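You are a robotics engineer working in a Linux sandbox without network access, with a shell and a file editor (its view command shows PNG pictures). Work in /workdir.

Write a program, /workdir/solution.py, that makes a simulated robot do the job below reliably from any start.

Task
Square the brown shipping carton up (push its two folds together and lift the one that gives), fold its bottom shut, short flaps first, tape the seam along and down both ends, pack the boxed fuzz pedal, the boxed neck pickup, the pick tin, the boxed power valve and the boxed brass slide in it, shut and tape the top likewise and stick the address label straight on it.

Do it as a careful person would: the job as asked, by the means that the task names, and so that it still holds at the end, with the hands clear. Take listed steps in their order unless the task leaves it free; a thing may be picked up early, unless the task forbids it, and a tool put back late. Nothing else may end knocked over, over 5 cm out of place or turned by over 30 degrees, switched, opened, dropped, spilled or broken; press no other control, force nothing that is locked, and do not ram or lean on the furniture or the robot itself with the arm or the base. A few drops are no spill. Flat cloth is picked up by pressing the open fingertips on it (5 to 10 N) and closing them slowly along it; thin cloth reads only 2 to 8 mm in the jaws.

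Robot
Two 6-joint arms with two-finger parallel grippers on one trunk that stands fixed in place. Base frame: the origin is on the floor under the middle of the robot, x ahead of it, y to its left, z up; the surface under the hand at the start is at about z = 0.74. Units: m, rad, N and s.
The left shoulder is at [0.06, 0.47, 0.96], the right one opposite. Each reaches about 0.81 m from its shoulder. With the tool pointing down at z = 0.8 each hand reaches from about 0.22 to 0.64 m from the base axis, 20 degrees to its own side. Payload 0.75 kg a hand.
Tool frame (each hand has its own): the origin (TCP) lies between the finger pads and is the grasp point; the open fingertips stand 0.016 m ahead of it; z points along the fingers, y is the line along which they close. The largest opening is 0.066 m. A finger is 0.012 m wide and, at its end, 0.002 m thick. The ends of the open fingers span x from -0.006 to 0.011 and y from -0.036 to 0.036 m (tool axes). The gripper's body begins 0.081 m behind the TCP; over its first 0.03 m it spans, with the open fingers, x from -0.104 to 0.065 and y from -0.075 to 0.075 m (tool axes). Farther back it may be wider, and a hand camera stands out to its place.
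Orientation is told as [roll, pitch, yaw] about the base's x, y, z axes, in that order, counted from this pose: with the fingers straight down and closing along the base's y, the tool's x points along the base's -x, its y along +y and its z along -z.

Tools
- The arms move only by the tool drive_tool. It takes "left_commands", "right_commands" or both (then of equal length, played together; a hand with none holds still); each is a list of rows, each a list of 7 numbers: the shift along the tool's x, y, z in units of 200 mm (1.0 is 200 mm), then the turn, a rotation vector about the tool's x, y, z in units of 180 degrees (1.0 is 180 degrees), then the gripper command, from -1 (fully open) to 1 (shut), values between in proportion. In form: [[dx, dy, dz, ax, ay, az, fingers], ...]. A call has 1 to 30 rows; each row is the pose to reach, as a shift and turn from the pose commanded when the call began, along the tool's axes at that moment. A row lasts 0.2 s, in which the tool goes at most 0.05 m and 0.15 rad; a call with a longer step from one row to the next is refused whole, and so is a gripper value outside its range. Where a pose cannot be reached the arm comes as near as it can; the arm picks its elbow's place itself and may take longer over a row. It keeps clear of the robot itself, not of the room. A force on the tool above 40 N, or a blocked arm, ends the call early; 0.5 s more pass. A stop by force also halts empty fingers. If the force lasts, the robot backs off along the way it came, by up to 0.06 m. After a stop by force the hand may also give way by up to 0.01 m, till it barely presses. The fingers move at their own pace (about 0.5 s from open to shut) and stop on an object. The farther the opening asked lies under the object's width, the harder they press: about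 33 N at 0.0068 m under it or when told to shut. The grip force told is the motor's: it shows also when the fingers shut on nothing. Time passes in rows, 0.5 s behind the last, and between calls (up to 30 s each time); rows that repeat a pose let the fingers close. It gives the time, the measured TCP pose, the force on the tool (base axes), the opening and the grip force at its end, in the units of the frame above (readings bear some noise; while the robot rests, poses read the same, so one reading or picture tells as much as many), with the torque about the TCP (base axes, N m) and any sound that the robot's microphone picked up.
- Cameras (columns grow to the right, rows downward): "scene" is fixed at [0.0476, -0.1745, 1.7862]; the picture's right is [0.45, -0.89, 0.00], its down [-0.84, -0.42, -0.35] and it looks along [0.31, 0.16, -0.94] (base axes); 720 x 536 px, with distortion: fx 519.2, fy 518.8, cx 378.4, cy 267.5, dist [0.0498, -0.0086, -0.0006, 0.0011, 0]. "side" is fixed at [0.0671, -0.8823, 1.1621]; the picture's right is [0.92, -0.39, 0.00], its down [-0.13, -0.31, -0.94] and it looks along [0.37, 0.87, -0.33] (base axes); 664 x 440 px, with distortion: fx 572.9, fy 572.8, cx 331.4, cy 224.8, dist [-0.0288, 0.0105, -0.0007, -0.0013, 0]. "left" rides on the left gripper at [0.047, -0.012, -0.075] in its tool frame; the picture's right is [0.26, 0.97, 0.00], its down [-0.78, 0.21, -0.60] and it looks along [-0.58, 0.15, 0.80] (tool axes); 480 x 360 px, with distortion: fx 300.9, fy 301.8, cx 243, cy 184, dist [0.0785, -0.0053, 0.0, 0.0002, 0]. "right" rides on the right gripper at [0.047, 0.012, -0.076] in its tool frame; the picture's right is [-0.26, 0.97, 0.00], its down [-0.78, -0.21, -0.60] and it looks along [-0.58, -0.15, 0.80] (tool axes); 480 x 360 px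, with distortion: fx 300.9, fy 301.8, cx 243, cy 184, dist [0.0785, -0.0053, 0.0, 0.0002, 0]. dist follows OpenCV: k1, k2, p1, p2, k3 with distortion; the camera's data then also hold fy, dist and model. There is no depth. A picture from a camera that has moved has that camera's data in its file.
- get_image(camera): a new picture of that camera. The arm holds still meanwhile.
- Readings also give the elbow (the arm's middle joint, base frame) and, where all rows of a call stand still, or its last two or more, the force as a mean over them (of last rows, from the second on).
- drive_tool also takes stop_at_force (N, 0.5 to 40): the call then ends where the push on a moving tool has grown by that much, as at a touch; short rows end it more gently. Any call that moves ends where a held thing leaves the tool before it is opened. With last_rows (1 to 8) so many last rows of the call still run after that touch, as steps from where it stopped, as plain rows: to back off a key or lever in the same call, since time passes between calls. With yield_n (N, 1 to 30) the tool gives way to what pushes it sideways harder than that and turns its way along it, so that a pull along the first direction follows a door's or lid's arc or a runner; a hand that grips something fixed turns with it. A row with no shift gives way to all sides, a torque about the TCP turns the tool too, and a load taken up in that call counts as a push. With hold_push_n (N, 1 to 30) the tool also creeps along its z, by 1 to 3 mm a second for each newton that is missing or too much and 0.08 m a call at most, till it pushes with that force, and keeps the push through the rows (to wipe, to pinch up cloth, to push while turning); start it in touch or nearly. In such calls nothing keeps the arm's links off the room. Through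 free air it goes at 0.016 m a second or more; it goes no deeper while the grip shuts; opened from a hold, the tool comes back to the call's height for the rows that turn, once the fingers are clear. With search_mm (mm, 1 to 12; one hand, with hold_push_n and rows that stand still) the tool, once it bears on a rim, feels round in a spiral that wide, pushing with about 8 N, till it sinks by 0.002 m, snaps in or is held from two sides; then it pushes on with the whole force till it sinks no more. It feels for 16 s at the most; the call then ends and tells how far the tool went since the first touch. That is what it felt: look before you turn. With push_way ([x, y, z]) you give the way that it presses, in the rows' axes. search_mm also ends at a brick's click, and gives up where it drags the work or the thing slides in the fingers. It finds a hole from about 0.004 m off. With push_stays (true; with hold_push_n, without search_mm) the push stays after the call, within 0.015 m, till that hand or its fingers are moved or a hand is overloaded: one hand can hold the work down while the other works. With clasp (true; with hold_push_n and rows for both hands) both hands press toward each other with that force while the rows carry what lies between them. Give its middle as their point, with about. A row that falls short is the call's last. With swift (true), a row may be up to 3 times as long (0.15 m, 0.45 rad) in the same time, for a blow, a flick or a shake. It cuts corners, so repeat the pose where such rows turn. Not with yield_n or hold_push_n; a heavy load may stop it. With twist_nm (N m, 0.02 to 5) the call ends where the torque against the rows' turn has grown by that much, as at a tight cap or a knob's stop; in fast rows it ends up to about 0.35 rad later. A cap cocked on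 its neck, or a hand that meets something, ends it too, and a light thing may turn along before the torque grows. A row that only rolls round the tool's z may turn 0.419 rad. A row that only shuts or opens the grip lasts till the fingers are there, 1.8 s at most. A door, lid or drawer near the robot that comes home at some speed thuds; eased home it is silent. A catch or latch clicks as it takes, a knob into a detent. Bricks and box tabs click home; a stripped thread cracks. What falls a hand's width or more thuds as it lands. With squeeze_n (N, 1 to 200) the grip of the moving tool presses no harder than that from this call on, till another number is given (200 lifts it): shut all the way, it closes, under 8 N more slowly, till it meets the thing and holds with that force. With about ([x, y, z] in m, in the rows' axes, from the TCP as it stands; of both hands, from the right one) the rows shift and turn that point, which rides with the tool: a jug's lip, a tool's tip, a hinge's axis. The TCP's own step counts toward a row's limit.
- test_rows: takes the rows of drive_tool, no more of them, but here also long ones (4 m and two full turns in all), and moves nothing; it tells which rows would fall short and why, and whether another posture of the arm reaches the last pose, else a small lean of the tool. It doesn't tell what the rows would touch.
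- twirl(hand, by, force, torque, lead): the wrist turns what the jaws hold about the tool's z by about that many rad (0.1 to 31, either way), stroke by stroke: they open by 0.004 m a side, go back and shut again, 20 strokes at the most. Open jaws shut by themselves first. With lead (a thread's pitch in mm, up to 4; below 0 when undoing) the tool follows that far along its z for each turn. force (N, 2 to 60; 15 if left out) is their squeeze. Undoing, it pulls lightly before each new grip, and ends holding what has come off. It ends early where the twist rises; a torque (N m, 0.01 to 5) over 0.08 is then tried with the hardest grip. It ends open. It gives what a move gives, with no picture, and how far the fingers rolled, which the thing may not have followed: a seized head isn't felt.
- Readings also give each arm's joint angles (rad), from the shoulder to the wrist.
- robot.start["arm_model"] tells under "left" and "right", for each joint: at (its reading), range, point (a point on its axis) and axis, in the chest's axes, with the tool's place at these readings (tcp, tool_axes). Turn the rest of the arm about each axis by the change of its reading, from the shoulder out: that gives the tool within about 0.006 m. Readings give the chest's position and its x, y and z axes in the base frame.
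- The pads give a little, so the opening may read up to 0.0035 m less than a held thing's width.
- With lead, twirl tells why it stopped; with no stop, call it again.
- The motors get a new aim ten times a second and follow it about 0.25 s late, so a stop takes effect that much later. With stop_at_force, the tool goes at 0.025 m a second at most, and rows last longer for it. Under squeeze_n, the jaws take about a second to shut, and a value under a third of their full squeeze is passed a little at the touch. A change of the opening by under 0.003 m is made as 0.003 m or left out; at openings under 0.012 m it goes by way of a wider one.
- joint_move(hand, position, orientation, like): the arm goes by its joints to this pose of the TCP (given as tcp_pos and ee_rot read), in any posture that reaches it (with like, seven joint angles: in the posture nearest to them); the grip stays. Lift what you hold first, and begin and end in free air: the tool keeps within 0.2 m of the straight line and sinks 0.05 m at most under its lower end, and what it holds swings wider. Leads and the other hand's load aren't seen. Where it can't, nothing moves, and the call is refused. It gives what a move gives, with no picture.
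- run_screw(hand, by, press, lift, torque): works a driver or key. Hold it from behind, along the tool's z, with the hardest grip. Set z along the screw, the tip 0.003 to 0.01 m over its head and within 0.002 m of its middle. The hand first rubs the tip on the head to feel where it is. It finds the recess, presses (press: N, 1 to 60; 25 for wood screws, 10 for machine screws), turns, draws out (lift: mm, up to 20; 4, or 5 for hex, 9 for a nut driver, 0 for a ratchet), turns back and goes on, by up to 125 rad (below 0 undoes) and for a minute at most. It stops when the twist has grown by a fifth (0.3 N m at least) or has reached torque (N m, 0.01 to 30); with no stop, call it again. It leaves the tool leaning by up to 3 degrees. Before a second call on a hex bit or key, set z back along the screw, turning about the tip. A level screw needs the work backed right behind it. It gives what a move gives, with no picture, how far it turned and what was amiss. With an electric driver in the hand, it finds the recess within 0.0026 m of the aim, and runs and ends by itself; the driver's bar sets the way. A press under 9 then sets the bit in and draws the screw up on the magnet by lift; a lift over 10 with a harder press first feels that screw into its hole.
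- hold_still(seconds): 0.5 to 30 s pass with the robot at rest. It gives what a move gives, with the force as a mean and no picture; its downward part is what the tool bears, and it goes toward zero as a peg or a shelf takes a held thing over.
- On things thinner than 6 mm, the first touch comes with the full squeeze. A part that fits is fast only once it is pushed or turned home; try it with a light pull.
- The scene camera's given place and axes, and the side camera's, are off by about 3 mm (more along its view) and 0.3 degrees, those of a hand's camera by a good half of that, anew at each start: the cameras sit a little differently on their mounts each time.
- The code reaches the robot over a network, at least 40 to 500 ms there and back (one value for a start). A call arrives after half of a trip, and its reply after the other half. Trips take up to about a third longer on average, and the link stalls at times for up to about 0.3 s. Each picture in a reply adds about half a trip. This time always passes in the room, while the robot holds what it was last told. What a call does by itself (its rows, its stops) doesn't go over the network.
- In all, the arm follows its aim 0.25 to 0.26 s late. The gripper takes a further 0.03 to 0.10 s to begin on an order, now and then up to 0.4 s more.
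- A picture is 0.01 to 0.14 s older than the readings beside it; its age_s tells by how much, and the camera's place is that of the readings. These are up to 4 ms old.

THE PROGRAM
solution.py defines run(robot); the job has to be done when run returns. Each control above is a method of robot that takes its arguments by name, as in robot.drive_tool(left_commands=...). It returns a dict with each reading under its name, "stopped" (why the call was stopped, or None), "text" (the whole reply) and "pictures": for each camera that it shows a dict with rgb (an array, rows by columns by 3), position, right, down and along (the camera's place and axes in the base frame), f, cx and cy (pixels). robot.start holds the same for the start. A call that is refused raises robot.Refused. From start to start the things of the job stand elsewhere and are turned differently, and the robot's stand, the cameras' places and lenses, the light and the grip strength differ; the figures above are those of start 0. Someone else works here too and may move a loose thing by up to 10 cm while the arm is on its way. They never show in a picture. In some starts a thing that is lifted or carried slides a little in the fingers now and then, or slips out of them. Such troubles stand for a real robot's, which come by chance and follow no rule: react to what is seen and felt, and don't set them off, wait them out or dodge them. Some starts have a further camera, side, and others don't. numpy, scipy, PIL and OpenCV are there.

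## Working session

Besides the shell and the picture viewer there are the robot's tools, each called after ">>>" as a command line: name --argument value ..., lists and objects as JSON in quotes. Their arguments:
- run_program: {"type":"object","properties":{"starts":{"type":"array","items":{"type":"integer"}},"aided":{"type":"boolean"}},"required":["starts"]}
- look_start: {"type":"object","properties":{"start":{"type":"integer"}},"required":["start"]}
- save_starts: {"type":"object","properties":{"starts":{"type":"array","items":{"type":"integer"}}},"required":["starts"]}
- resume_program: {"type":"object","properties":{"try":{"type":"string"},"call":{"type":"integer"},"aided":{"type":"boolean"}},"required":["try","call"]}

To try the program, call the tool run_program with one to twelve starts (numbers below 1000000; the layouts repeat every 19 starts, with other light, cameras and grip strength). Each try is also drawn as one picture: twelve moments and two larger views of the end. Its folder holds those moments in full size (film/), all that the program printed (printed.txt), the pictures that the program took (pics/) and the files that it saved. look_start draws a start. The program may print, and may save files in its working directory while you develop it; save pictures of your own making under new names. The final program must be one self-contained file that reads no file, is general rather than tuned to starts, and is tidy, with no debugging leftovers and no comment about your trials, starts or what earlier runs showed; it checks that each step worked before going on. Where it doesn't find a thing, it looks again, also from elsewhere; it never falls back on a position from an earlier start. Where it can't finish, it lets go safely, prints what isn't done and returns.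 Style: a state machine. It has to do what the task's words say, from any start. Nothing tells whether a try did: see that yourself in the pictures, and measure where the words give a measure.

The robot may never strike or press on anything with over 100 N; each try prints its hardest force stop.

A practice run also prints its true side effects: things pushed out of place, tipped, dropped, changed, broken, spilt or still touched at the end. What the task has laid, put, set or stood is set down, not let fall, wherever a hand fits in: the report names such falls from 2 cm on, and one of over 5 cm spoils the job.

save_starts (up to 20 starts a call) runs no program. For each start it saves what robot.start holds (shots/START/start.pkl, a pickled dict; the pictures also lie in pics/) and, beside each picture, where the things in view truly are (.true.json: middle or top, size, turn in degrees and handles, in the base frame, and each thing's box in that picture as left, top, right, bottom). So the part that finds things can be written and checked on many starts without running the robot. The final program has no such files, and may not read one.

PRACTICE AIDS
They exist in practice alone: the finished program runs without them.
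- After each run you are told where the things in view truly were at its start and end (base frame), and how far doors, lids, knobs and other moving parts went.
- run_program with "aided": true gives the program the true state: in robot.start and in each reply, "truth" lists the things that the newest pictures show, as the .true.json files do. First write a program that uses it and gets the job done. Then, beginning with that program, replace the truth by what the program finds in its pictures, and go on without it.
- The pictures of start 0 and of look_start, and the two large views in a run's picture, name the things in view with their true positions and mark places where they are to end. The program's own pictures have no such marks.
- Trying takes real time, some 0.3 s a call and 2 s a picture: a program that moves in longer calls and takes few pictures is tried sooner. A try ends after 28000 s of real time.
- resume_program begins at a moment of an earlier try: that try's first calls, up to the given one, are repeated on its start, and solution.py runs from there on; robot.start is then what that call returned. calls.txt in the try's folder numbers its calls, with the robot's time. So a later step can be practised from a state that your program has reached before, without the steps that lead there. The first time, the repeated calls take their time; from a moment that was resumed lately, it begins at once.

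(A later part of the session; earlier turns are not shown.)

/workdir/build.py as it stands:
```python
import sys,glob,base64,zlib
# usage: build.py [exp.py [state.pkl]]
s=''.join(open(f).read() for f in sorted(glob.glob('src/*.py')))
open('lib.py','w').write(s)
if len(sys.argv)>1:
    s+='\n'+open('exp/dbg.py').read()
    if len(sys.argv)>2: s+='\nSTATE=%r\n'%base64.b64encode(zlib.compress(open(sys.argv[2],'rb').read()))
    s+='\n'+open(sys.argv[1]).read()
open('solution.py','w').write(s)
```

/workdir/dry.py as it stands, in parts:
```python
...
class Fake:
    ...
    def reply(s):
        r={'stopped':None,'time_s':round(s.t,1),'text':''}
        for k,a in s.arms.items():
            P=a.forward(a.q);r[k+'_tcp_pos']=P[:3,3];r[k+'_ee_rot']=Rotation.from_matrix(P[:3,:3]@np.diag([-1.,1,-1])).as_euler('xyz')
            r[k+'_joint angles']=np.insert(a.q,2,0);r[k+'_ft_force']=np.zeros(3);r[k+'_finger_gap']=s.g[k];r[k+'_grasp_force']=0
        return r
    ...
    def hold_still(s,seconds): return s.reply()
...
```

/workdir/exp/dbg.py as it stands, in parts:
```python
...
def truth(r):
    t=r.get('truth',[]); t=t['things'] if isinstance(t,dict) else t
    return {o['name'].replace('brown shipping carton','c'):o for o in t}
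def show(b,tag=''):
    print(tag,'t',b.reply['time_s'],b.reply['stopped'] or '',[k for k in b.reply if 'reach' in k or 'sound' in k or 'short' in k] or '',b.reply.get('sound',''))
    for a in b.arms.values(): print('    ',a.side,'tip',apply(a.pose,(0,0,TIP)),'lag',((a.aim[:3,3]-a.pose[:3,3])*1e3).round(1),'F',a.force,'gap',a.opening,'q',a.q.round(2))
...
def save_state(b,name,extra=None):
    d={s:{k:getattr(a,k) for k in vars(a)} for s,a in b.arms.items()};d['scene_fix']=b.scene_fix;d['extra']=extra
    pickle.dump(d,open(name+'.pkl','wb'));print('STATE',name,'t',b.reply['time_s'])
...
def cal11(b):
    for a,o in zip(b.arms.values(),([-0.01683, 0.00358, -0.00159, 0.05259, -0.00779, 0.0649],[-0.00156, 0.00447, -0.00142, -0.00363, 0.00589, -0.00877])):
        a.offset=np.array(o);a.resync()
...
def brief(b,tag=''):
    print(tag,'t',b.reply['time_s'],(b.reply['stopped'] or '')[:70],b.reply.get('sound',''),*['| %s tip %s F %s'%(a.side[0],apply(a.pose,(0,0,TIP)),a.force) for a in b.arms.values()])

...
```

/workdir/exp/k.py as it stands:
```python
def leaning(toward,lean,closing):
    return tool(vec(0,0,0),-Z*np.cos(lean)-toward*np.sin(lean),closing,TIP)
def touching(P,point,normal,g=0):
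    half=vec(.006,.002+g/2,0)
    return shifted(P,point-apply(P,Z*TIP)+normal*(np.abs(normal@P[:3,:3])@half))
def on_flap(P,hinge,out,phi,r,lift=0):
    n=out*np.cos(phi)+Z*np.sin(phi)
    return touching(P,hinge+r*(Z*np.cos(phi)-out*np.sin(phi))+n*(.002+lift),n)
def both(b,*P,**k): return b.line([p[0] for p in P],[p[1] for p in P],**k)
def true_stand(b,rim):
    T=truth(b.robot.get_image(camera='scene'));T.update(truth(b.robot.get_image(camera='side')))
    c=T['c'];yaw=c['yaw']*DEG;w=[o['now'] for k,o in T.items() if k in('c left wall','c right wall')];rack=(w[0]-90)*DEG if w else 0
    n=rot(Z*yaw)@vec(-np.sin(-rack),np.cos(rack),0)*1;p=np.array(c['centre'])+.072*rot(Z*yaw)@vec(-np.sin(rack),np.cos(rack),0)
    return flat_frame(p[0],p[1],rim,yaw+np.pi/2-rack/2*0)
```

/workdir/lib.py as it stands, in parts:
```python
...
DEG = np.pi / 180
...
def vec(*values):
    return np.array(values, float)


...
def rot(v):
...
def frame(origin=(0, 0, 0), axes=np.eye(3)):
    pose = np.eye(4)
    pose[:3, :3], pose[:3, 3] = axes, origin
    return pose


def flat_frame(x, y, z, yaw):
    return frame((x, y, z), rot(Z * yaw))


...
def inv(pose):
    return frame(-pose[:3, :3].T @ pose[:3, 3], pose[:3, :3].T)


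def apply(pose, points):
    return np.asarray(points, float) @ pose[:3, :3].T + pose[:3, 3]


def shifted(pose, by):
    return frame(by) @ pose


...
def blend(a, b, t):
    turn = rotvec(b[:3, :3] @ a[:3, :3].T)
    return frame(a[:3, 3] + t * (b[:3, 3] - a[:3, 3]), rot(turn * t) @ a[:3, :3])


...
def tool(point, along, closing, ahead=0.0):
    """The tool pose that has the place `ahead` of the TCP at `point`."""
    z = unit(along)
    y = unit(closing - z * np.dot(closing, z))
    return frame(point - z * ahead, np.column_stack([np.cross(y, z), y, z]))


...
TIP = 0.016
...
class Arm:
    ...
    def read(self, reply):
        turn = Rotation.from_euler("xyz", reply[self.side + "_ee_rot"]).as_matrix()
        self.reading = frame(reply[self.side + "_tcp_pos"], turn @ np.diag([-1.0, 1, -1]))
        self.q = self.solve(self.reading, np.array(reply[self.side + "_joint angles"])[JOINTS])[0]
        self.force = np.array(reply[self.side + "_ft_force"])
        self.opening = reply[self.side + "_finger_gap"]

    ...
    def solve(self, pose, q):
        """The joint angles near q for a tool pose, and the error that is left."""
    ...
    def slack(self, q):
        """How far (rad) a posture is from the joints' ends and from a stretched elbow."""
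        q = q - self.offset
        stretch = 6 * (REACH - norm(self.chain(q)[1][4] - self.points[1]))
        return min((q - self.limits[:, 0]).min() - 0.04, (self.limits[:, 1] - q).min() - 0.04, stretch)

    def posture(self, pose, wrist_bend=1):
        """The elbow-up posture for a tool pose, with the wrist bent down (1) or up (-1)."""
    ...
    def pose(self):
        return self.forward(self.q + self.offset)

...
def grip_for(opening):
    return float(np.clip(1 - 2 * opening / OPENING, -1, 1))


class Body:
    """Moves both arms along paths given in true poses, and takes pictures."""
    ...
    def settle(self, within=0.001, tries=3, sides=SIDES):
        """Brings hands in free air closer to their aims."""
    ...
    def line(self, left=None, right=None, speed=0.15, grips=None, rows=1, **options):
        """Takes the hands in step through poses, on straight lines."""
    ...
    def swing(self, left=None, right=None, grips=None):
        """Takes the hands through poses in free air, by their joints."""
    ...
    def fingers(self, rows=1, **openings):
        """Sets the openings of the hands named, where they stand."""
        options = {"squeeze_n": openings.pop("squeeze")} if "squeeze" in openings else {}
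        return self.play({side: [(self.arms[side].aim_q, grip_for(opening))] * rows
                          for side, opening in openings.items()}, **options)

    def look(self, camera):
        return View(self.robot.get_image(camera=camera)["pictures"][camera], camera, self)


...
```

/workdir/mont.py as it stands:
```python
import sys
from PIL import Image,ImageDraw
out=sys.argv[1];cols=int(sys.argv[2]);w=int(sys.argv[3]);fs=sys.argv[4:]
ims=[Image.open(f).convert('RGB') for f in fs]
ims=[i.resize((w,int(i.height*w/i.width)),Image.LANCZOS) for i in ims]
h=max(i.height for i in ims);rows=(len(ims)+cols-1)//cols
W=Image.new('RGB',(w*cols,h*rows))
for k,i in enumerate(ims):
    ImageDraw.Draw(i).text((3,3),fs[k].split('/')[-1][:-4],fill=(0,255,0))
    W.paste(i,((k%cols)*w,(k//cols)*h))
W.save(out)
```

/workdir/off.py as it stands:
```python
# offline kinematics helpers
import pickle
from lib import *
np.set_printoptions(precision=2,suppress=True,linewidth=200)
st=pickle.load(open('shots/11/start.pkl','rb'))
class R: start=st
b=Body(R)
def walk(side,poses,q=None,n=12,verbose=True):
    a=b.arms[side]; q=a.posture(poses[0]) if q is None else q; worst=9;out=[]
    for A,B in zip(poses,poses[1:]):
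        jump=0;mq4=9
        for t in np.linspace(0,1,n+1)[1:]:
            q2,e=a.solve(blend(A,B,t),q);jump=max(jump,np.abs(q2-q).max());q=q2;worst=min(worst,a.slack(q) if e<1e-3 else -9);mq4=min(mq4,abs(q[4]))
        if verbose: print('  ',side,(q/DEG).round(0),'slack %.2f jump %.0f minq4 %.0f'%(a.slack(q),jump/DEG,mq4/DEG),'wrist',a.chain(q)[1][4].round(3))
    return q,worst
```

View /workdir/v/m.png

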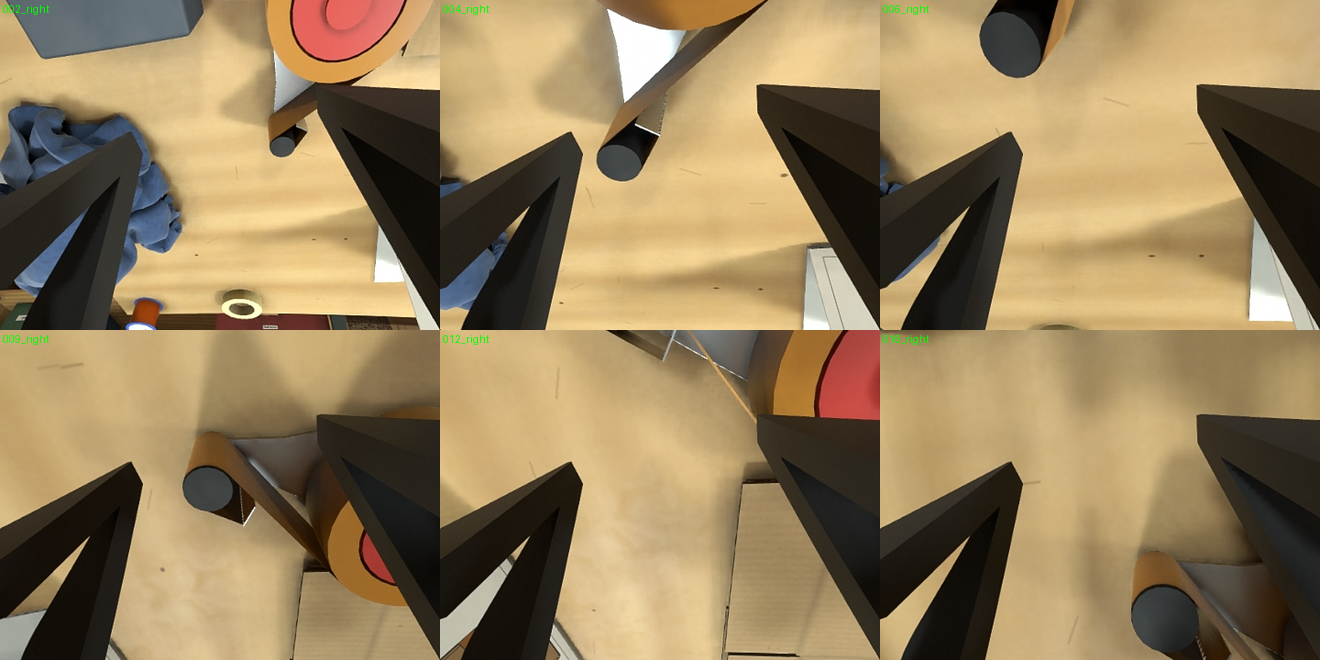

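```bash
cd /workdir && cat >> exp/k.py <<'E'
ROLLER=vec(.1415,-.049,0)
HOLD=tool(vec(-.05,-.018,0),-Z,Y)
def gun_pose(roller,h,th):
    H=rot(Z*h)@X;D=np.cross(Z,H);x=-Z*np.sin(th)-D*np.cos(th)
    R=np.column_stack([x,np.cross(-H,x),-H]);return frame(roller-R@ROLLER,R)
def gun(b,cams=('side',)):
    for c in cams:
        b.look(c);g=truth(b.seen).get('red tape gun')
        if g: print('    gun',c,{k:v for k,v in g.items() if k not in('name','box')},'| by hand',(b.right.pose@inv(HOLD))[:3,3])
        for k,o in truth(b.seen).items():
            if 'tape' in k and k!='red tape gun': print('    ',o)
E
cat exp/k.py - > exp/g1.py <<'E'
def run(robot):
    b=Body(robot);cal11(b)
    G=flat_frame(.457,-.294,.769,3*DEG);P=G@HOLD
    Lp=touching(leaning(Y,30*DEG,X),vec(.39,.06,.75),Z)
    b.swing(shifted(Lp,Z*.08),shifted(P,Z*.08),grips=dict(left=1,right=grip_for(.05)));b.settle();b.look('right')
    b.line(shifted(Lp,Z*.01),P,speed=.08,free=True);b.settle();brief(b,'at');gun(b,('side','right'))
    b.line(left=Lp,speed=.04,pushes=dict(left=-Z*8))
    b.fingers(right=0,rows=5);show(b,'gripped');print(b.reply['right_grasp_force'],b.reply['right_ft_torque'])
    b.line(right=shifted(P,Z*.12),speed=.08,holding=True);show(b,'lifted');print(b.reply['right_ft_torque']);gun(b,('side','right','scene'))
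    h=70*DEG;R0=vec(.46,-.11,.751+.012);D=rot(Z*h)@Y
    T=lambda r,th:gun_pose(r,h,th*DEG)@HOLD
    b.line(right=[shifted(P,Z*.22),T(R0+Z*.07,70)],holding=True);show(b,'turned');print(b.reply['right_ft_torque']);gun(b,('side','right','left','scene'))
    save_state(b,'g1')
    b.line(right=T(R0,70),speed=.05,holding=True);show(b,'touch');gun(b,('side','left'))
    b.line(right=T(R0,70),rows=3,pushes=dict(right=-Z*5),holding=True);show(b,'press');gun(b,('side','left'))
    b.line(right=T(R0+D*.1,70),speed=.05,pushes=dict(right=-Z*5),holding=True);show(b,'pulled');gun(b,('side','left','right'))
    b.line(right=T(R0+D*.1+Z*.03,70),speed=.05,holding=True);show(b,'up');gun(b,('side','left'))
E
python3 build.py exp/g1.py && python3 dry.py
```

```text
Traceback (most recent call last):
  File "/workdir/dry.py", line 36, in <module>
    with contextlib.redirect_stdout(io.StringIO()): ns['run'](f)
                                                    ~~~~~~~~~^^^
  File "solution.py", line 604, in run
    b.fingers(right=0,rows=5);show(b,'gripped');print(b.reply['right_grasp_force'],b.reply['right_ft_torque'])
                                                                                   ~~~~~~~^^^^^^^^^^^^^^^^^^^
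KeyError: 'right_ft_torque'

{'left': array([ 44.,  41.,  96.,  42.,  32., -88.]), 'right': array([ 24.,  27., 113.,   0.,  39.,  21.])}
```

```bash
cd /workdir && sed -i "s/r\[k+'_grasp_force'\]=0/r[k+'_grasp_force']=0;r[k+'_ft_torque']=np.zeros(3)/" dry.py && python3 dry.py
```

```text
dry ok: 28 s, 16 calls
```

>>> run_program --starts '[11]' --aided true

```text
start 11: the program ran to its end; ended at 29 s after 35 calls; force stops 0; side effects: mo carton left is still touched; mo gun is still touched; picture: runs/043_start11/film.png
truly, at the start (base frame, m): brown shipping carton middle [0.384, 0.023, 0.742], turned -85.0 degrees; boxed fuzz pedal middle [0.515, 0.307, 0.768], turned -88.0 degrees; brown shipping carton inside top [0.339, 0.019, 0.813], turned -85.0 degrees; boxed neck pickup middle [0.432, 0.312, 0.759], turned -93.0 degrees; pick tin middle [0.35, 0.322, 0.754], turned -85.0 degrees; boxed power valve middle [0.495, 0.209, 0.762], turned 1.0 degrees; boxed brass slide middle [0.365, 0.22, 0.759], turned -4.0 degrees; address label middle [0.362, -0.45, 0.815], turned -90.0 degrees; brown shipping carton back bottom flap middle [0.309, -0.124, 0.751], turned to 0.0 degrees (shut 90.0, open 0.0); order tray middle [0.43, 0.272, 0.746], turned -90.0 degrees; brown shipping carton right bottom flap middle [0.316, -0.153, 0.744], turned to -0.0 degrees (shut 90.0, open 0.0); brown shipping carton front bottom flap middle [0.298, 0.016, 0.742], turned to 0.0 degrees (shut 90.0, open 0.0); brown shipping carton back wall middle [0.395, -0.117, 0.751], turned to 178.0 degrees (shut 90.0, open 0.0); brown shipping carton left bottom flap middle [0.299, 0.046, 0.748], turned to 0.0 degrees (shut 90.0, open 0.0); brown shipping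 carton left wall middle [0.381, 0.053, 0.748], turned to 2.0 degrees (shut 90.0, open 0.0); brown shipping carton left top flap middle [0.463, 0.06, 0.748], turned to 0.0 degrees (shut 90.0, open 0.0)
truly, at the end (base frame, m): brown shipping carton middle [0.385, 0.021, 0.742], turned -85.0 degrees; boxed fuzz pedal middle [0.515, 0.307, 0.768], turned -88.0 degrees; brown shipping carton inside top [0.34, 0.017, 0.813], turned -85.0 degrees; boxed neck pickup middle [0.432, 0.312, 0.759], turned -93.0 degrees; pick tin middle [0.35, 0.322, 0.754], turned -85.0 degrees; boxed power valve middle [0.495, 0.209, 0.762], turned 1.0 degrees; boxed brass slide middle [0.365, 0.22, 0.759], turned -4.0 degrees; address label middle [0.362, -0.45, 0.815], turned -90.0 degrees; brown shipping carton left wall middle [0.382, 0.051, 0.748], turned to 2.0 degrees (shut 90.0, open 0.0); brown shipping carton left top flap middle [0.464, 0.058, 0.748], turned to 0.0 degrees (shut 90.0, open 0.0); red tape gun middle [0.37, -0.038, 0.94], turned 48.0 degrees; brown shipping carton left bottom flap middle [0.3, 0.044, 0.748], turned to 0.0 degrees (shut 90.0, open 0.0); brown shipping carton front top flap middle [0.471, 0.028, 0.742], turned to 0.0 degrees (shut 90.0, open 0.0); brown shipping carton front bottom flap middle [0.299, 0.014, 0.742], turned to 0.0 degrees (shut 90.0, open 0.0); brown shipping carton back wall middle [0.396, -0.118, 0.751], turned to 178.0 degrees (shut 90.0, open 0.0); brown shipping carton back top flap middle [0.482, -0.111, 0.751], turned to 0.0 degrees (shut 90.0, open 0.0)
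truly, parts that move: brown shipping carton back bottom flap turns from 90 (shut) to 0 (open) degrees: 0 at the start, 0 to 0 on the way, 0 at the end; brown shipping carton right bottom flap turns from 90 (shut) to 0 (open) degrees: -0 at the start, -0 to -0 on the way, -0 at the end; brown shipping carton front bottom flap turns from 90 (shut) to 0 (open) degrees: 0 at the start, 0 to 0 on the way, 0 at the end; brown shipping carton back wall turns from 90 (shut) to 0 (open) degrees: 178 at the start, 178 to 178 on the way, 178 at the end; brown shipping carton left bottom flap turns from 90 (shut) to 0 (open) degrees: 0 at the start, 0 to 0 on the way, 0 at the end; brown shipping carton left wall turns from 90 (shut) to 0 (open) degrees: 2 at the start, 2 to 2 on the way, 2 at the end; brown shipping carton left top flap turns from 90 (shut) to 0 (open) degrees: 0 at the start, 0 to 0 on the way, 0 at the end; brown shipping carton front top flap turns from 90 (shut) to 0 (open) degrees: 0 at the start, 0 to 0 on the way, 0 at the end
4], 'handles': [[0.406, -0.114, 0.976]]} | by hand [ 0.455 -0.11   0.905]
    gun left {'centre': [0.464, -0.069, 0.916], 'size': [0.307, 0.125, 0.058], 'yaw': 50.0, 'tilt': 128, 'foot_top_z': [0.768, 1.064], 'handles': [[0.406, -0.114, 0.976]]} | by hand [ 0.455 -0.11   0.905]
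press t 24.2   
     left tip [0.389 0.061 0.751] lag [ 1.3 -0.7  2. ] F [-3.6  4.3 11.4] gap 0.0 q [ 0.76  0.69  1.67  0.73  0.56 -1.53]
     right tip [ 0.427 -0.083  0.936] lag [ 4.4  0.1 16.7] F [ 0.7  0.1 -2.1] gap 0.0218 q [0.56 0.47 2.12 2.38 1.1  0.05]
    gun side {'centre': [0.462, -0.07, 0.905], 'size': [0.307, 0.125, 0.058], 'yaw': 50.0, 'tilt': 127, 'foot_top_z': [0.756, 1.054], 'handles': [[0.405, -0.114, 0.967]]} | by hand [ 0.452 -0.11   0.896]
    gun left {'centre': [0.462, -0.07, 0.905], 'size': [0.307, 0.125, 0.058], 'yaw': 50.0, 'tilt': 127, 'foot_top_z': [0.756, 1.054], 'handles': [[0.405, -0.114, 0.967]]} | by hand [ 0.452 -0.11   0.896]
pulled t 27.1   
     left tip [0.389 0.061 0.751] lag [ 1.2 -0.6  2. ] F [-2.9  3.9 12.9] gap 0.0 q [ 0.76  0.69  1.67  0.74  0.56 -1.54]
     right tip [ 0.338 -0.055  0.933] lag [-0.5  6.3 20.1] F [ 3.3  1.5 -8.3] gap 0.0218 q [ 0.81  0.38  2.32  2.69  1.11 -0.15]
    gun side {'centre': [0.374, -0.043, 0.902], 'size': [0.307, 0.125, 0.058], 'yaw': 48.0, 'tilt': 126, 'foot_top_z': [0.751, 1.053], 'handles': [[0.315, -0.085, 0.964]]} | by hand [ 0.363 -0.084  0.893]
    gun left {'centre': [0.373, -0.043, 0.902], 'size': [0.307, 0.125, 0.058], 'yaw': 48.0, 'tilt': 126, 'foot_top_z': [0.751, 1.053], 'handles': [[0.315, -0.085, 0.964]]} | by hand [ 0.363 -0.084  0.893]
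    gun right {'centre': [0.373, -0.043, 0.902], 'size': [0.307, 0.125, 0.058], 'yaw': 48.0, 'tilt': 126, 'foot_top_z': [0.751, 1.053], 'handles': [[0.315, -0.085, 0.964]]} | by hand [ 0.363 -0.084  0.893]
up t 28.6   
     left tip [0.389 0.061 0.751] lag [ 1.2 -0.5  2. ] F [-3.4  3.3 12.6] gap 0.0 q [ 0.76  0.69  1.67  0.74  0.56 -1.54]
     right tip [ 0.335 -0.05   0.97 ] lag [ 2.8  1.5 12.5] F [-0.2 -1.3 -8.7] gap 0.0218 q [ 0.82  0.26  2.31  2.67  1.02 -0.1 ]
    gun side {'centre': [0.37, -0.038, 0.94], 'size': [0.307, 0.125, 0.058], 'yaw': 48.0, 'tilt': 126, 'foot_top_z': [0.789, 1.091], 'handles': [[0.312, -0.08, 1.002]]} | by hand [ 0.361 -0.078  0.93 ]
    gun left {'centre': [0.37, -0.038, 0.94], 'size': [0.307, 0.125, 0.058], 'yaw': 48.0, 'tilt': 126, 'foot_top_z': [0.789, 1.091], 'handles': [[0.312, -0.08, 1.002]]} | by hand [ 0.361 -0.078  0.93 ]
```

```bash
cd /workdir && head -34 runs/043_start11/printed.txt | grep -v "left tip" | cut -c1-220; ls runs/043_start11/pics/*.png | xargs -n1 basename | tr '\n' ' '
```

```text
at t 10.4   | l tip [0.391 0.06  0.763] F [-2.4  1.9  1.5] | r tip [ 0.408 -0.313  0.753] F [-0.7  0.1 -2.3]
    gun side {'centre': [0.457, -0.294, 0.769], 'size': [0.307, 0.125, 0.058], 'yaw': 3.0, 'tilt': 0, 'foot_top_z': [0.74, 0.798], 'handles': [[0.365, -0.316, 0.769]]} | by hand [ 0.457 -0.293  0.769]
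    gun right {'centre': [0.457, -0.294, 0.769], 'size': [0.307, 0.125, 0.058], 'yaw': 3.0, 'tilt': 0, 'foot_top_z': [0.74, 0.798], 'handles': [[0.365, -0.316, 0.769]]} | by hand [ 0.457 -0.293  0.769]
gripped t 13.2   
     right tip [ 0.41  -0.313  0.754] lag [-1.9 -1.8 -1.3] F [ 0.6 -0.7 -0.7] gap 0.0218 q [0.42 0.47 1.97 0.01 0.68 0.38]
26.4 [-0.05, 0.27, -0.02]
lifted t 15.3   
     right tip [ 0.404 -0.316  0.867] lag [4.  1.6 6.4] F [-0.4  0.2 -6.9] gap 0.0219 q [0.42 0.22 1.9  0.01 1.03 0.37]
[-0.06, 0.2, 0.03]
    gun side {'centre': [0.446, -0.295, 0.85], 'size': [0.307, 0.125, 0.058], 'yaw': 3.0, 'tilt': 36, 'foot_top_z': [0.736, 0.963], 'handles': [[0.371, -0.316, 0.905]]} | by hand [ 0.453 -0.296  0.882]
    gun right {'centre': [0.446, -0.295, 0.85], 'size': [0.307, 0.125, 0.058], 'yaw': 3.0, 'tilt': 36, 'foot_top_z': [0.736, 0.964], 'handles': [[0.372, -0.316, 0.905]]} | by hand [ 0.453 -0.296  0.882]
    gun scene {'centre': [0.447, -0.295, 0.85], 'size': [0.307, 0.125, 0.058], 'yaw': 3.0, 'tilt': 36, 'foot_top_z': [0.736, 0.964], 'handles': [[0.372, -0.316, 0.905]]} | by hand [ 0.453 -0.296  0.882]
turned t 20.2   
     right tip [ 0.427 -0.082  1.015] lag [3.8 0.  8.4] F [ 1.4  0.3 -1.1] gap 0.0218 q [0.56 0.26 2.09 2.27 0.96 0.23]
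[-0.28, 0.29, -0.05]
    gun side {'centre': [0.463, -0.069, 0.985], 'size': [0.307, 0.125, 0.058], 'yaw': 50.0, 'tilt': 128, 'foot_top_z': [0.837, 1.134], 'handles': [[0.406, -0.115, 1.046]]} | by hand [ 0.454 -0.11   0.974]
    gun right {'centre': [0.464, -0.07, 0.985], 'size': [0.307, 0.125, 0.058], 'yaw': 50.0, 'tilt': 128, 'foot_top_z': [0.837, 1.133], 'handles': [[0.406, -0.115, 1.046]]} | by hand [ 0.454 -0.11   0.974]
    gun left {'centre': [0.464, -0.07, 0.985], 'size': [0.307, 0.125, 0.058], 'yaw': 50.0, 'tilt': 128, 'foot_top_z': [0.837, 1.133], 'handles': [[0.406, -0.115, 1.046]]} | by hand [ 0.454 -0.11   0.974]
    gun scene {'centre': [0.464, -0.07, 0.985], 'size': [0.307, 0.125, 0.058], 'yaw': 50.0, 'tilt': 128, 'foot_top_z': [0.837, 1.133], 'handles': [[0.406, -0.115, 1.046]]} | by hand [ 0.454 -0.11   0.974]
STATE g1 t 20.2
touch t 22.9   
     right tip [ 0.429 -0.082  0.946] lag [ 2.7 -0.1  7.6] F [ 0.5 -0.6 -0.6] gap 0.0218 q [0.56 0.45 2.11 2.37 1.1  0.05]
    gun side {'centre': [0.464, -0.069, 0.916], 'size': [0.307, 0.125, 0.058], 'yaw': 50.0, 'tilt': 128, 'foot_top_z': [0.768, 1.064], 'handles': [[0.406, -0.114, 0.976]]} | by hand [ 0.455 -0.11   0.905]
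    gun left {'centre': [0.464, -0.069, 0.916], 'size': [0.307, 0.125, 0.058], 'yaw': 50.0, 'tilt': 128, 'foot_top_z': [0.768, 1.064], 'handles': [[0.406, -0.114, 0.976]]} | by hand [ 0.455 -0.11   0.905]
press t 24.2   
     right tip [ 0.427 -0.083  0.936] lag [ 4.4  0.1 16.7] F [ 0.7  0.1 -2.1] gap 0.0218 q [0.56 0.47 2.12 2.38 1.1  0.05]
    gun side {'centre': [0.462, -0.07, 0.905], 'size': [0.307, 0.125, 0.058], 'yaw': 50.0, 'tilt': 127, 'foot_top_z': [0.756, 1.054], 'handles': [[0.405, -0.114, 0.967]]} | by hand [ 0.452 -0.11   0.896]
    gun left {'centre': [0.462, -0.07, 0.905], 'size': [0.307, 0.125, 0.058], 'yaw': 50.0, 'tilt': 127, 'foot_top_z': [0.756, 1.054], 'handles': [[0.405, -0.114, 0.967]]} | by hand [ 0.452 -0.11   0.896]
pulled t 27.1   
000_left.png 000_right.png 000_scene.png 000_side.png 006_right.png 011_side.png 012_right.png 017_side.png 018_right.png 019_scene.png 021_side.png 022_right.png 023_left.png 024_scene.png 026_side.png 027_left.png 029_side.png 030_left.png 033_side.png 034_left.png 035_right.png 037_side.png 038_left.png 
```

```bash
cd /workdir && p=runs/043_start11/pics; python3 mont.py v/m.png 3 480 $p/017_side.png $p/018_right.png $p/021_side.png $p/030_left.png $p/034_left.png $p/038_left.png
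```

```text
(no output)
```

View /workdir/v/m.png

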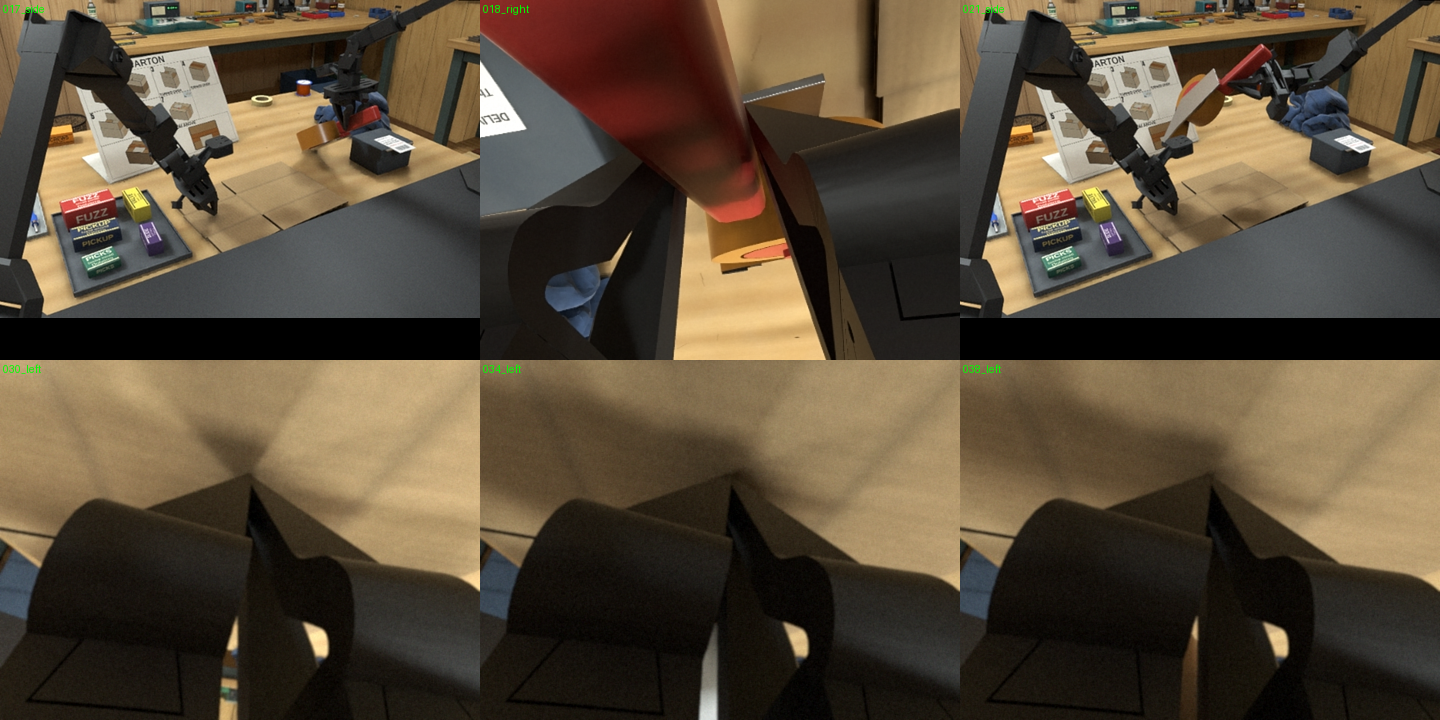

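```bash
cd /workdir && sed -i 's/^HOLD=.*/HOLD=tool(vec(-.032,-.018,-.018),vec(np.sin(38*DEG),0,-np.cos(38*DEG)),Y,TIP)/' exp/k.py && python3 - <<'E'
s=open('/workdir/exp/k.py').read()
s=s.replace("""if g: print('    gun',c,{k:v for k,v in g.items() if k not in('name','box')},'| by hand',(b.right.pose@inv(HOLD))[:3,3])""",
"""if g and c==cams[0]:
            E=b.right.pose@inv(HOLD);print('    gun',g['centre'],g['yaw'],g['tilt'],g['foot_top_z'],g['handles'][0],'| hand',E[:3,3],round(np.arccos(E[2,2])/DEG),apply(E,(-.093,-.0175,0)),'tq',b.reply['right_ft_torque'],b.right.opening)""")
open('/workdir/exp/k.py','w').write(s)
E
cat exp/k.py - > exp/g2.py <<'E'
def run(robot):
    b=Body(robot);cal11(b)
    G=flat_frame(.457,-.294,.769,3*DEG);P=G@HOLD
    Lp=touching(leaning(Y,30*DEG,Y),vec(.39,.09,.75),Z)
    b.swing(shifted(Lp,Z*.08),shifted(P,Z*.08),grips=dict(left=1,right=grip_for(.05)));b.settle()
    b.line(shifted(Lp,Z*.01),P,speed=.08,free=True);b.settle();brief(b,'at');gun(b,('side','right'))
    b.line(left=Lp,speed=.04,pushes=dict(left=-Z*8))
    b.fingers(right=0,rows=5);brief(b,'gripped');gun(b)
    W=Z*4.2
    b.line(right=shifted(P,Z*.12),speed=.08,holding=True,pushes=dict(right=W));brief(b,'lifted');gun(b,('side','right'))
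    h=70*DEG;R0=vec(.46,-.11,.751+.012);D=rot(Z*h)@Y
    T=lambda r,th:gun_pose(r,h,th*DEG)@HOLD
    b.line(right=[shifted(P,Z*.22),T(R0+Z*.05,70)],holding=True,pushes=dict(right=W));brief(b,'turned');gun(b,('side','right'))
    save_state(b,'g2')
    b.line(right=T(R0,70),speed=.05,holding=True,pushes=dict(right=W));brief(b,'touch');gun(b)
    b.line(right=T(R0-Z*.003,70),rows=3,pushes=dict(right=-Z*2),holding=True);brief(b,'press');gun(b)
    for d in(.03,.06,.1):
        b.line(right=T(R0+D*d-Z*.003,70),speed=.05,pushes=dict(right=-Z*2),holding=True);brief(b,'pulled');gun(b)
    b.line(right=T(R0+D*.1+Z*.03,70),speed=.05,holding=True,pushes=dict(right=W));brief(b,'up');gun(b,('side','right','scene'))
E
python3 build.py exp/g2.py && python3 dry.py
```

```text
  File "/workdir/dry.py", line 36, in <module>
    with contextlib.redirect_stdout(io.StringIO()): ns['run'](f)
                                                    ~~~~~~~~~^^^
  File "solution.py", line 615, in run
    b.line(right=T(R0+D*d-Z*.003,70),speed=.05,pushes=dict(right=-Z*2),holding=True);brief(b,'pulled');gun(b)
    ~~~~~~^^^^^^^^^^^^^^^^^^^^^^^^^^^^^^^^^^^^^^^^^^^^^^^^^^^^^^^^^^^^^^^^^^^^^^^^^^
  File "solution.py", line 315, in line
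    raise Trouble(f"the {side} hand cannot reach along its way")
Trouble: the right hand cannot reach along its way

{'left': array([ 41.,  39., 102.,  46.,  31.,  -5.]), 'right': array([ 50.,   9., 120., 130.,   5.,  23.])}call 12 right near singular: q4 14 jump 15 [ 42.   8. 109.  53.  14.  96.]
call 13 right near singular: q4 11 jump 8 [ 42.  13. 113.  91.  11.  56.]
call 14 right near singular: q4 11 jump 1 [ 42.  14. 114.  94.  11.  54.]
call 15 right near singular: q4 8 jump 4 [ 46.  11. 117. 106.   8.  44.]
call 16 right near singular: q4 5 jump 8 [ 50.   9. 120. 130.   5.  23.]
```

```bash
cd /workdir && cat > v/search.py <<'E'
import sys;sys.path.insert(0,'.')
from off import *
ROLLER=vec(.1415,-.049,0)
def hold(t): return tool(vec(-.032,-.018,-.018),vec(np.sin(t*DEG),0,-np.cos(t*DEG)),Y,TIP)
def gun_pose(roller,h,th):
    H=rot(Z*h)@X;D=np.cross(Z,H);x=-Z*np.sin(th)-D*np.cos(th)
    R=np.column_stack([x,np.cross(-H,x),-H]);return frame(roller-R@ROLLER,R)
def path(c,top,h,HOLD):
    D=rot(Z*h)@Y
    W=[(-.116,-.05,92),(-.116,0,90),(-.1,.014,80),(0,.014,60),(.1,.014,42),(.116,0,40),(.116,-.05,40),(.125,-.055,70)]
    return [gun_pose(vec(*c,top)+D*d+Z*z,h,t*DEG)@HOLD for d,z,t in W]
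a=b.right
for tilt in(0,38):
  print('tilt',tilt)
  for h in range(20,141,10):
    o='%4d'%h
    for top in(.914,.846):
      for c in((.385,-.07),(.385,0),(.40,.045)):
        best=None
        P=path(c,top,h*DEG,hold(tilt))
        for bend in(1,-1):
            q=a.posture(P[0],bend)
            if q is None: continue
            sl=9;m4=9
            for A,B in zip(P,P[1:]):
                for t in np.linspace(0,1,6)[1:]:
                    q,e=a.solve(blend(A,B,t),q);sl=min(sl,a.slack(q) if e<1e-3 else -9);m4=min(m4,abs(q[4]))
            if best is None or sl>best[0]: best=(sl,m4,bend)
        o+=' | %5.2f %3.0f %+d'%(best[0],best[1]/DEG,best[2]) if best else ' |      none   '
    print(o)
E
python3 v/search.py
```

```text
tilt 0
  20 |  0.12  43 +1 | -9.00  47 +1 | -9.00  47 +1 |  0.16  55 +1 | -9.00  56 +1 | -9.00  54 +1
  30 |  0.03  36 +1 |  0.00  37 +1 | -9.00  36 +1 |  0.00  48 +1 |  0.04  48 +1 | -9.00  45 +1
  40 | -1.25  32 +1 | -1.39  30 +1 | -0.03  28 +1 | -1.15  45 +1 | -1.27  42 +1 | -0.04  39 +1
  50 | -1.03  32 +1 | -1.14  29 +1 | -1.23  25 +1 | -0.92  46 +1 | -1.02  41 +1 | -1.09  36 +1
  60 | -0.76  34 +1 | -0.85  30 +1 | -0.89  26 +1 | -0.66  47 +1 | -0.74  42 +1 | -0.76  37 +1
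  70 | -0.42  38 +1 | -0.49  33 +1 | -0.49  29 +1 | -0.37  51 +1 | -0.42  44 +1 | -0.42  40 +1
  80 | -0.02  42 +1 | -0.09  38 +1 | -0.06  35 +1 | -0.04  57 +1 | -0.09  50 +1 | -0.07  45 +1
  90 |  0.29  50 +1 |  0.11  45 +1 | -0.10  43 +1 |  0.33  63 +1 |  0.17  57 +1 | -0.05  53 +1
 100 |  0.05  63 +1 | -0.14  56 +1 |      none    |  0.11  72 +1 | -0.08  65 +1 |      none   
 110 | -0.17  78 +1 |      none    |      none    | -0.12  82 +1 |      none    |      none   
 120 |      none    |      none    |      none    |      none    |      none    |      none   
 130 |      none    |      none    |      none    |      none    |      none    |      none   
 140 |      none    |      none    |      none    |      none    |      none    |      none   
tilt 38
  20 | -9.00  27 +1 | -9.00  34 +1 | -9.00  37 +1 | -9.00  18 +1 | -9.00  25 +1 | -9.00  29 +1
  30 | -9.00  22 +1 | -9.00  26 +1 | -9.00  30 +1 | -9.00   9 +1 | -9.00  15 +1 | -9.00  20 +1
  40 | -1.06  25 +1 | -9.00  25 +1 | -9.00  28 +1 | -1.27  13 +1 | -9.00  13 +1 | -9.00  17 +1
  50 | -1.02  32 +1 | -0.89  30 +1 | -9.00  33 +1 | -1.27  19 +1 | -1.10  20 +1 | -9.00  22 +1
  60 | -1.03  29 +1 | -0.88  34 +1 | -0.74  39 +1 | -1.31  17 +1 | -1.12  22 +1 | -0.95  27 +1
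  70 | -1.11  23 +1 | -0.97  28 +1 | -0.84  31 +1 | -1.41  13 +1 | -1.23  18 +1 | -1.07  22 +1
  80 | -1.20  15 +1 | -1.09  18 +1 |      none    | -1.58   4 +1 | -1.41   9 +1 | -1.28  11 +1
  90 | -1.31   8 +1 |      none    |      none    | -1.17   2 +1 | -2.12   3 +1 |      none   
 100 |      none    |      none    |      none    | -0.75   8 +1 |      none    |      none   
 110 |      none    |      none    |      none    |      none    |      none    |      none   
 120 |      none    |      none    |      none    |      none    |      none    |      none   
 130 |      none    |      none    |      none    |      none    |      none    |      none   
 140 |      none    |      none    |      none    |      none    |      none    |      none   
```

```bash
cd /workdir && cat > v/s2.py <<'E'
exec(open('v/search.py').read().split('for tilt')[0])
for tilt,h in((0,60),(38,60),(38,45)):
  P=path((.385,0),.914,h*DEG,hold(tilt))
  for bend in(1,-1):
    q=a.posture(P[0],bend);print(tilt,h,bend,None if q is None else (q/DEG).round())
    if q is not None: walk('right',[P[0],P[2],P[3],P[5],P[6],P[7]],q)
E
python3 v/s2.py
```

```text
0 60 1 [ 32.  24. 101. 137.  44.  36.]
   right [ 38.  14. 102. 138.  33.  27.] slack 0.60 jump 1 minq4 33 wrist [ 0.37 -0.22  1.1 ]
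   right [ 62.  10. 110. 184.  30. -34.] slack -0.20 jump 5 minq4 30 wrist [ 0.23 -0.14  1.09]
   right [ 86.  22. 102. 221.  42. -83.] slack -0.85 jump 5 minq4 31 wrist [ 0.09 -0.06  1.05]
   right [ 86.  27. 105. 216.  48. -76.] slack -0.76 jump 1 minq4 42 wrist [ 0.09 -0.06  1.  ]
   right [ 76.  19. 110. 205.  42. -39.] slack -0.56 jump 3 minq4 42 wrist [ 0.15 -0.09  1.03]
0 60 -1 [  32.   24.  101.  -43.  -44. -144.]
   right [  38.   14.  102.  -42.  -33. -153.] slack 0.34 jump 1 minq4 33 wrist [ 0.37 -0.22  1.1 ]
   right [  62.   10.  110.    4.  -30. -214.] slack -0.71 jump 5 minq4 30 wrist [ 0.23 -0.14  1.09]
   right [  86.   22.  102.   41.  -42. -263.] slack -1.58 jump 5 minq4 31 wrist [ 0.09 -0.06  1.05]
   right [  86.   27.  104.   36.  -48. -256.] slack -1.46 jump 1 minq4 42 wrist [ 0.09 -0.06  1.  ]
   right [  76.   19.  110.   25.  -42. -219.] slack -0.81 jump 3 minq4 42 wrist [ 0.15 -0.09  1.03]
38 60 1 [ 34.  22.  77.  36.  38. 135.]
   right [ 43.  15.  75.  11.  38. 153.] slack 0.34 jump 2 minq4 37 wrist [ 0.38 -0.17  1.24]
   right [ 71.  13.  82. -44.  40. 199.] slack -0.46 jump 5 minq4 34 wrist [ 0.2  -0.07  1.21]
   right [ 94.  32.  67. -69.  64. 212.] slack -0.69 jump 4 minq4 41 wrist [0.02 0.03 1.13]
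   right [ 94.  34.  73. -73.  61. 221.] slack -0.84 jump 1 minq4 61 wrist [0.02 0.03 1.08]
   right [ 80.  19.  84. -49.  39. 219.] slack -0.81 jump 3 minq4 39 wrist [ 0.14 -0.03  1.16]
38 60 -1 [  34.   22.   77. -144.  -38.  -45.]
   right [  43.   15.   75. -169.  -38.  -27.] slack 0.07 jump 2 minq4 37 wrist [ 0.38 -0.17  1.24]
   right [  71.   13.   82. -224.  -40.   19.] slack -0.90 jump 5 minq4 34 wrist [ 0.2  -0.07  1.21]
   right [  94.   32.   67. -249.  -64.   32.] slack -1.32 jump 4 minq4 41 wrist [0.02 0.03 1.14]
   right [  94.   34.   73. -253.  -61.   41.] slack -1.39 jump 1 minq4 61 wrist [0.02 0.03 1.08]
   right [  80.   19.   84. -229.  -39.   39.] slack -0.98 jump 3 minq4 39 wrist [ 0.14 -0.03  1.16]
38 45 1 [ 37.  12.  91.  17.  26. 161.]
   right [ 49.  10.  82. -15.  37. 186.] slack -0.24 jump 3 minq4 26 wrist [ 0.33 -0.16  1.24]
   right [ 74.  22.  69. -51.  57. 211.] slack -0.67 jump 5 minq4 38 wrist [ 0.19 -0.02  1.21]
   right [ 92.  72.  -9. -63.  89. 184.] slack -0.22 jump 31 minq4 59 wrist [0.04 0.1  1.13]
   right [ 92.  64.  16. -65.  82. 200.] slack -0.47 jump 39 minq4 79 wrist [0.04 0.12 1.08]
   right [ 81.  32.  62. -50.  56. 225.] slack -0.90 jump 9 minq4 56 wrist [0.14 0.03 1.16]
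38 45 -1 [  37.   12.   91. -163.  -26.  -19.]
   right [  49.   10.   82. -195.  -37.    6.] slack -0.39 jump 3 minq4 26 wrist [ 0.33 -0.16  1.24]
   right [  74.   22.   69. -231.  -57.   31.] slack -1.02 jump 5 minq4 38 wrist [ 0.19 -0.02  1.21]
   right [  92.   72.   -9. -243.  -89.    4.] slack -1.22 jump 31 minq4 59 wrist [0.04 0.1  1.13]
   right [  92.   69.    8. -244.  -84.   16.] slack -1.25 jump 34 minq4 79 wrist [0.04 0.12 1.08]
   right [  81.   83.  -40. -220.  -94.    8.] slack -0.82 jump 9 minq4 85 wrist [0.14 0.03 1.16]
```

```bash
cd /workdir && sed -i 's/-np.cos(t\*DEG)),Y,TIP)/-np.cos(t*DEG)),-Y,TIP)/; s/range(20,141,10)/range(30,111,10)/; s/for tilt in(0,38)/for tilt in(0,20,40)/' v/search.py && python3 v/search.py
```

```text
tilt 0
  30 |  0.41  35 -1 |  0.00  37 +1 | -9.00  36 +1 |  0.34  48 -1 |  0.04  47 +1 | -9.00  45 +1
  40 |  0.62  31 -1 |  0.31  30 -1 |  0.04  28 -1 |  0.47  45 -1 |  0.29  42 -1 |  0.07  39 -1
  50 |  0.75  32 -1 |  0.57  29 -1 |  0.35  25 -1 |  0.58  46 -1 |  0.43  41 -1 |  0.31  36 -1
  60 |  0.85  34 -1 |  0.71  30 -1 |  0.59  26 -1 |  0.67  47 -1 |  0.54  42 -1 |  0.44  37 -1
  70 |  0.75  37 -1 |  0.61  33 -1 |  0.39  29 -1 |  0.61  51 -1 |  0.54  44 -1 |  0.44  40 -1
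  80 |  0.54  42 -1 |  0.36  38 -1 |  0.15  35 -1 |  0.51  56 -1 |  0.42  50 -1 |  0.21  45 -1
  90 |  0.29  49 -1 |  0.11  45 -1 | -0.10  42 -1 |  0.36  63 -1 |  0.17  57 -1 | -0.05  53 -1
 100 |  0.05  63 -1 | -0.14  56 -1 |      none    |  0.11  72 -1 | -0.08  65 -1 |      none   
 110 | -0.17  78 -1 |      none    |      none    | -0.12  82 -1 |      none    |      none   
tilt 20
  30 |  0.04   7 +1 | -9.00  15 +1 | -9.00  17 +1 |  0.11  15 -1 | -9.00  19 +1 | -9.00  20 +1
  40 |  0.36   2 +1 | -0.05   0 -1 | -9.00   3 +1 |  0.44  11 -1 |  0.02  10 -1 | -9.00   8 +1
  50 |  0.69   3 +1 |  0.29   6 +1 |  0.03   8 +1 |  0.59  11 -1 |  0.37   7 -1 |  0.10   3 -1
  60 |  0.80   2 -1 |  0.61   4 +1 |  0.37   7 +1 |  0.73  13 -1 |  0.57   9 -1 |  0.44   4 -1
  70 |  0.58   5 -1 |  0.40   3 -1 |  0.19   4 +1 |  0.73  17 -1 |  0.54  12 -1 |  0.32   8 -1
  80 |  0.35  10 -1 |  0.17   7 -1 | -0.03   4 -1 |  0.49  23 -1 |  0.30  18 -1 |  0.09  14 -1
  90 |  0.13  16 -1 | -0.06  14 -1 |      none    |  0.25  30 -1 |  0.06  26 -1 | -0.15  23 -1
 100 | -0.09  26 -1 |      none    |      none    |  0.03  39 -1 | -0.17  35 -1 |      none   
 110 |      none    |      none    |      none    |      none    |      none    |      none   
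tilt 40
  30 | -9.00  25 +1 | -9.00  29 +1 | -9.00  33 +1 | -9.00  12 +1 | -9.00  18 +1 | -9.00  22 +1
  40 | -0.07  28 +1 | -9.00  29 +1 | -9.00  32 +1 |  0.03  16 +1 | -9.00  17 +1 | -9.00  20 +1
  50 |  0.26  35 +1 | -0.13  34 +1 | -9.00  37 +1 |  0.38  23 +1 | -0.04  23 +1 | -9.00  26 +1
  60 |  0.44  32 +1 |  0.22  37 +1 | -0.03  42 +1 |  0.64  20 +1 |  0.33  25 +1 |  0.07  30 +1
  70 |  0.26  26 +1 |  0.07  31 +1 | -0.14  34 +1 |  0.44  16 +1 |  0.24  21 +1 |  0.03  25 +1
  80 |  0.07  18 +1 | -0.12  22 +1 |      none    |  0.24   7 +1 |  0.04  11 +1 | -9.00  14 +1
  90 | -0.12  11 +1 |      none    |      none    | -2.10   2 +1 | -0.16   3 +1 |      none   
 100 |      none    |      none    |      none    | -0.15   5 -1 |      none    |      none   
 110 |      none    |      none    |      none    |      none    |      none    |      none   
```

```bash
cd /workdir && cat exp/k.py - > exp/g3.py <<'E'
def run(robot):
    global HOLD
    b=Body(robot);cal11(b)
    G=flat_frame(.457,-.294,.769,3*DEG);W=Z*4.2
    for k,(x,z,t) in enumerate(((-.037,-.025,0),(-.03,-.022,12),(-.03,-.02,25),(-.03,-.018,40))):
        HOLD=tool(vec(x,-.018,z),vec(np.sin(t*DEG),0,-np.cos(t*DEG)),-Y,TIP);P=G@HOLD
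        if k==0: b.swing(right=shifted(P,Z*.1),grips=dict(right=grip_for(.04)))
        b.line(right=[shifted(P,Z*.05),P],speed=.1,free=True);b.settle(sides=['right']);brief(b,'at %d'%t);b.look('right')
        b.fingers(right=0,rows=5);gun(b)
        b.line(right=shifted(P,Z*.05),speed=.06,holding=True,pushes=dict(right=W));gun(b,('side','right'))
        robot.hold_still(seconds=5);gun(b)
        b.line(right=P,speed=.06,holding=True);b.fingers(right=.04,rows=3);b.line(right=shifted(P,Z*.05),free=True)
        b.look('side');g=truth(b.seen).get('red tape gun')
        if g: G=flat_frame(*g['centre'],g['yaw']*DEG)
E
python3 build.py exp/g3.py && python3 dry.py
```

```text
dry ok: 53 s, 37 callscall 20 right near singular: q4 11 jump 14 [ 29.  25. 129. -66.  11. -90.]
call 21 right near singular: q4 12 jump 2 [ 28.  23. 128. -65.  12. -91.]
call 22 right near singular: q4 11 jump 1 [ 29.  24. 129. -65.  11. -90.]
call 23 right near singular: q4 12 jump 1 [ 28.  23. 128. -65.  12. -91.]
call 24 right near singular: q4 11 jump 0 [ 29.  23. 128. -65.  11. -91.]
call 25 right near singular: q4 12 jump 8 [  29.   14.  128.  -37.   17. -120.]
call 26 right near singular: q4 11 jump 8 [ 29.  24. 128. -66.  11. -90.]
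call 27 right near singular: q4 11 jump 0 [ 29.  24. 128. -66.  11. -90.]
call 28 right near singular: q4 14 jump 18 [  29.   14.  128.  -37.   17. -120.]
call 29 right near singular: q4 14 jump 31 [  34.   27.  137. -134.   26.  -18.]
```

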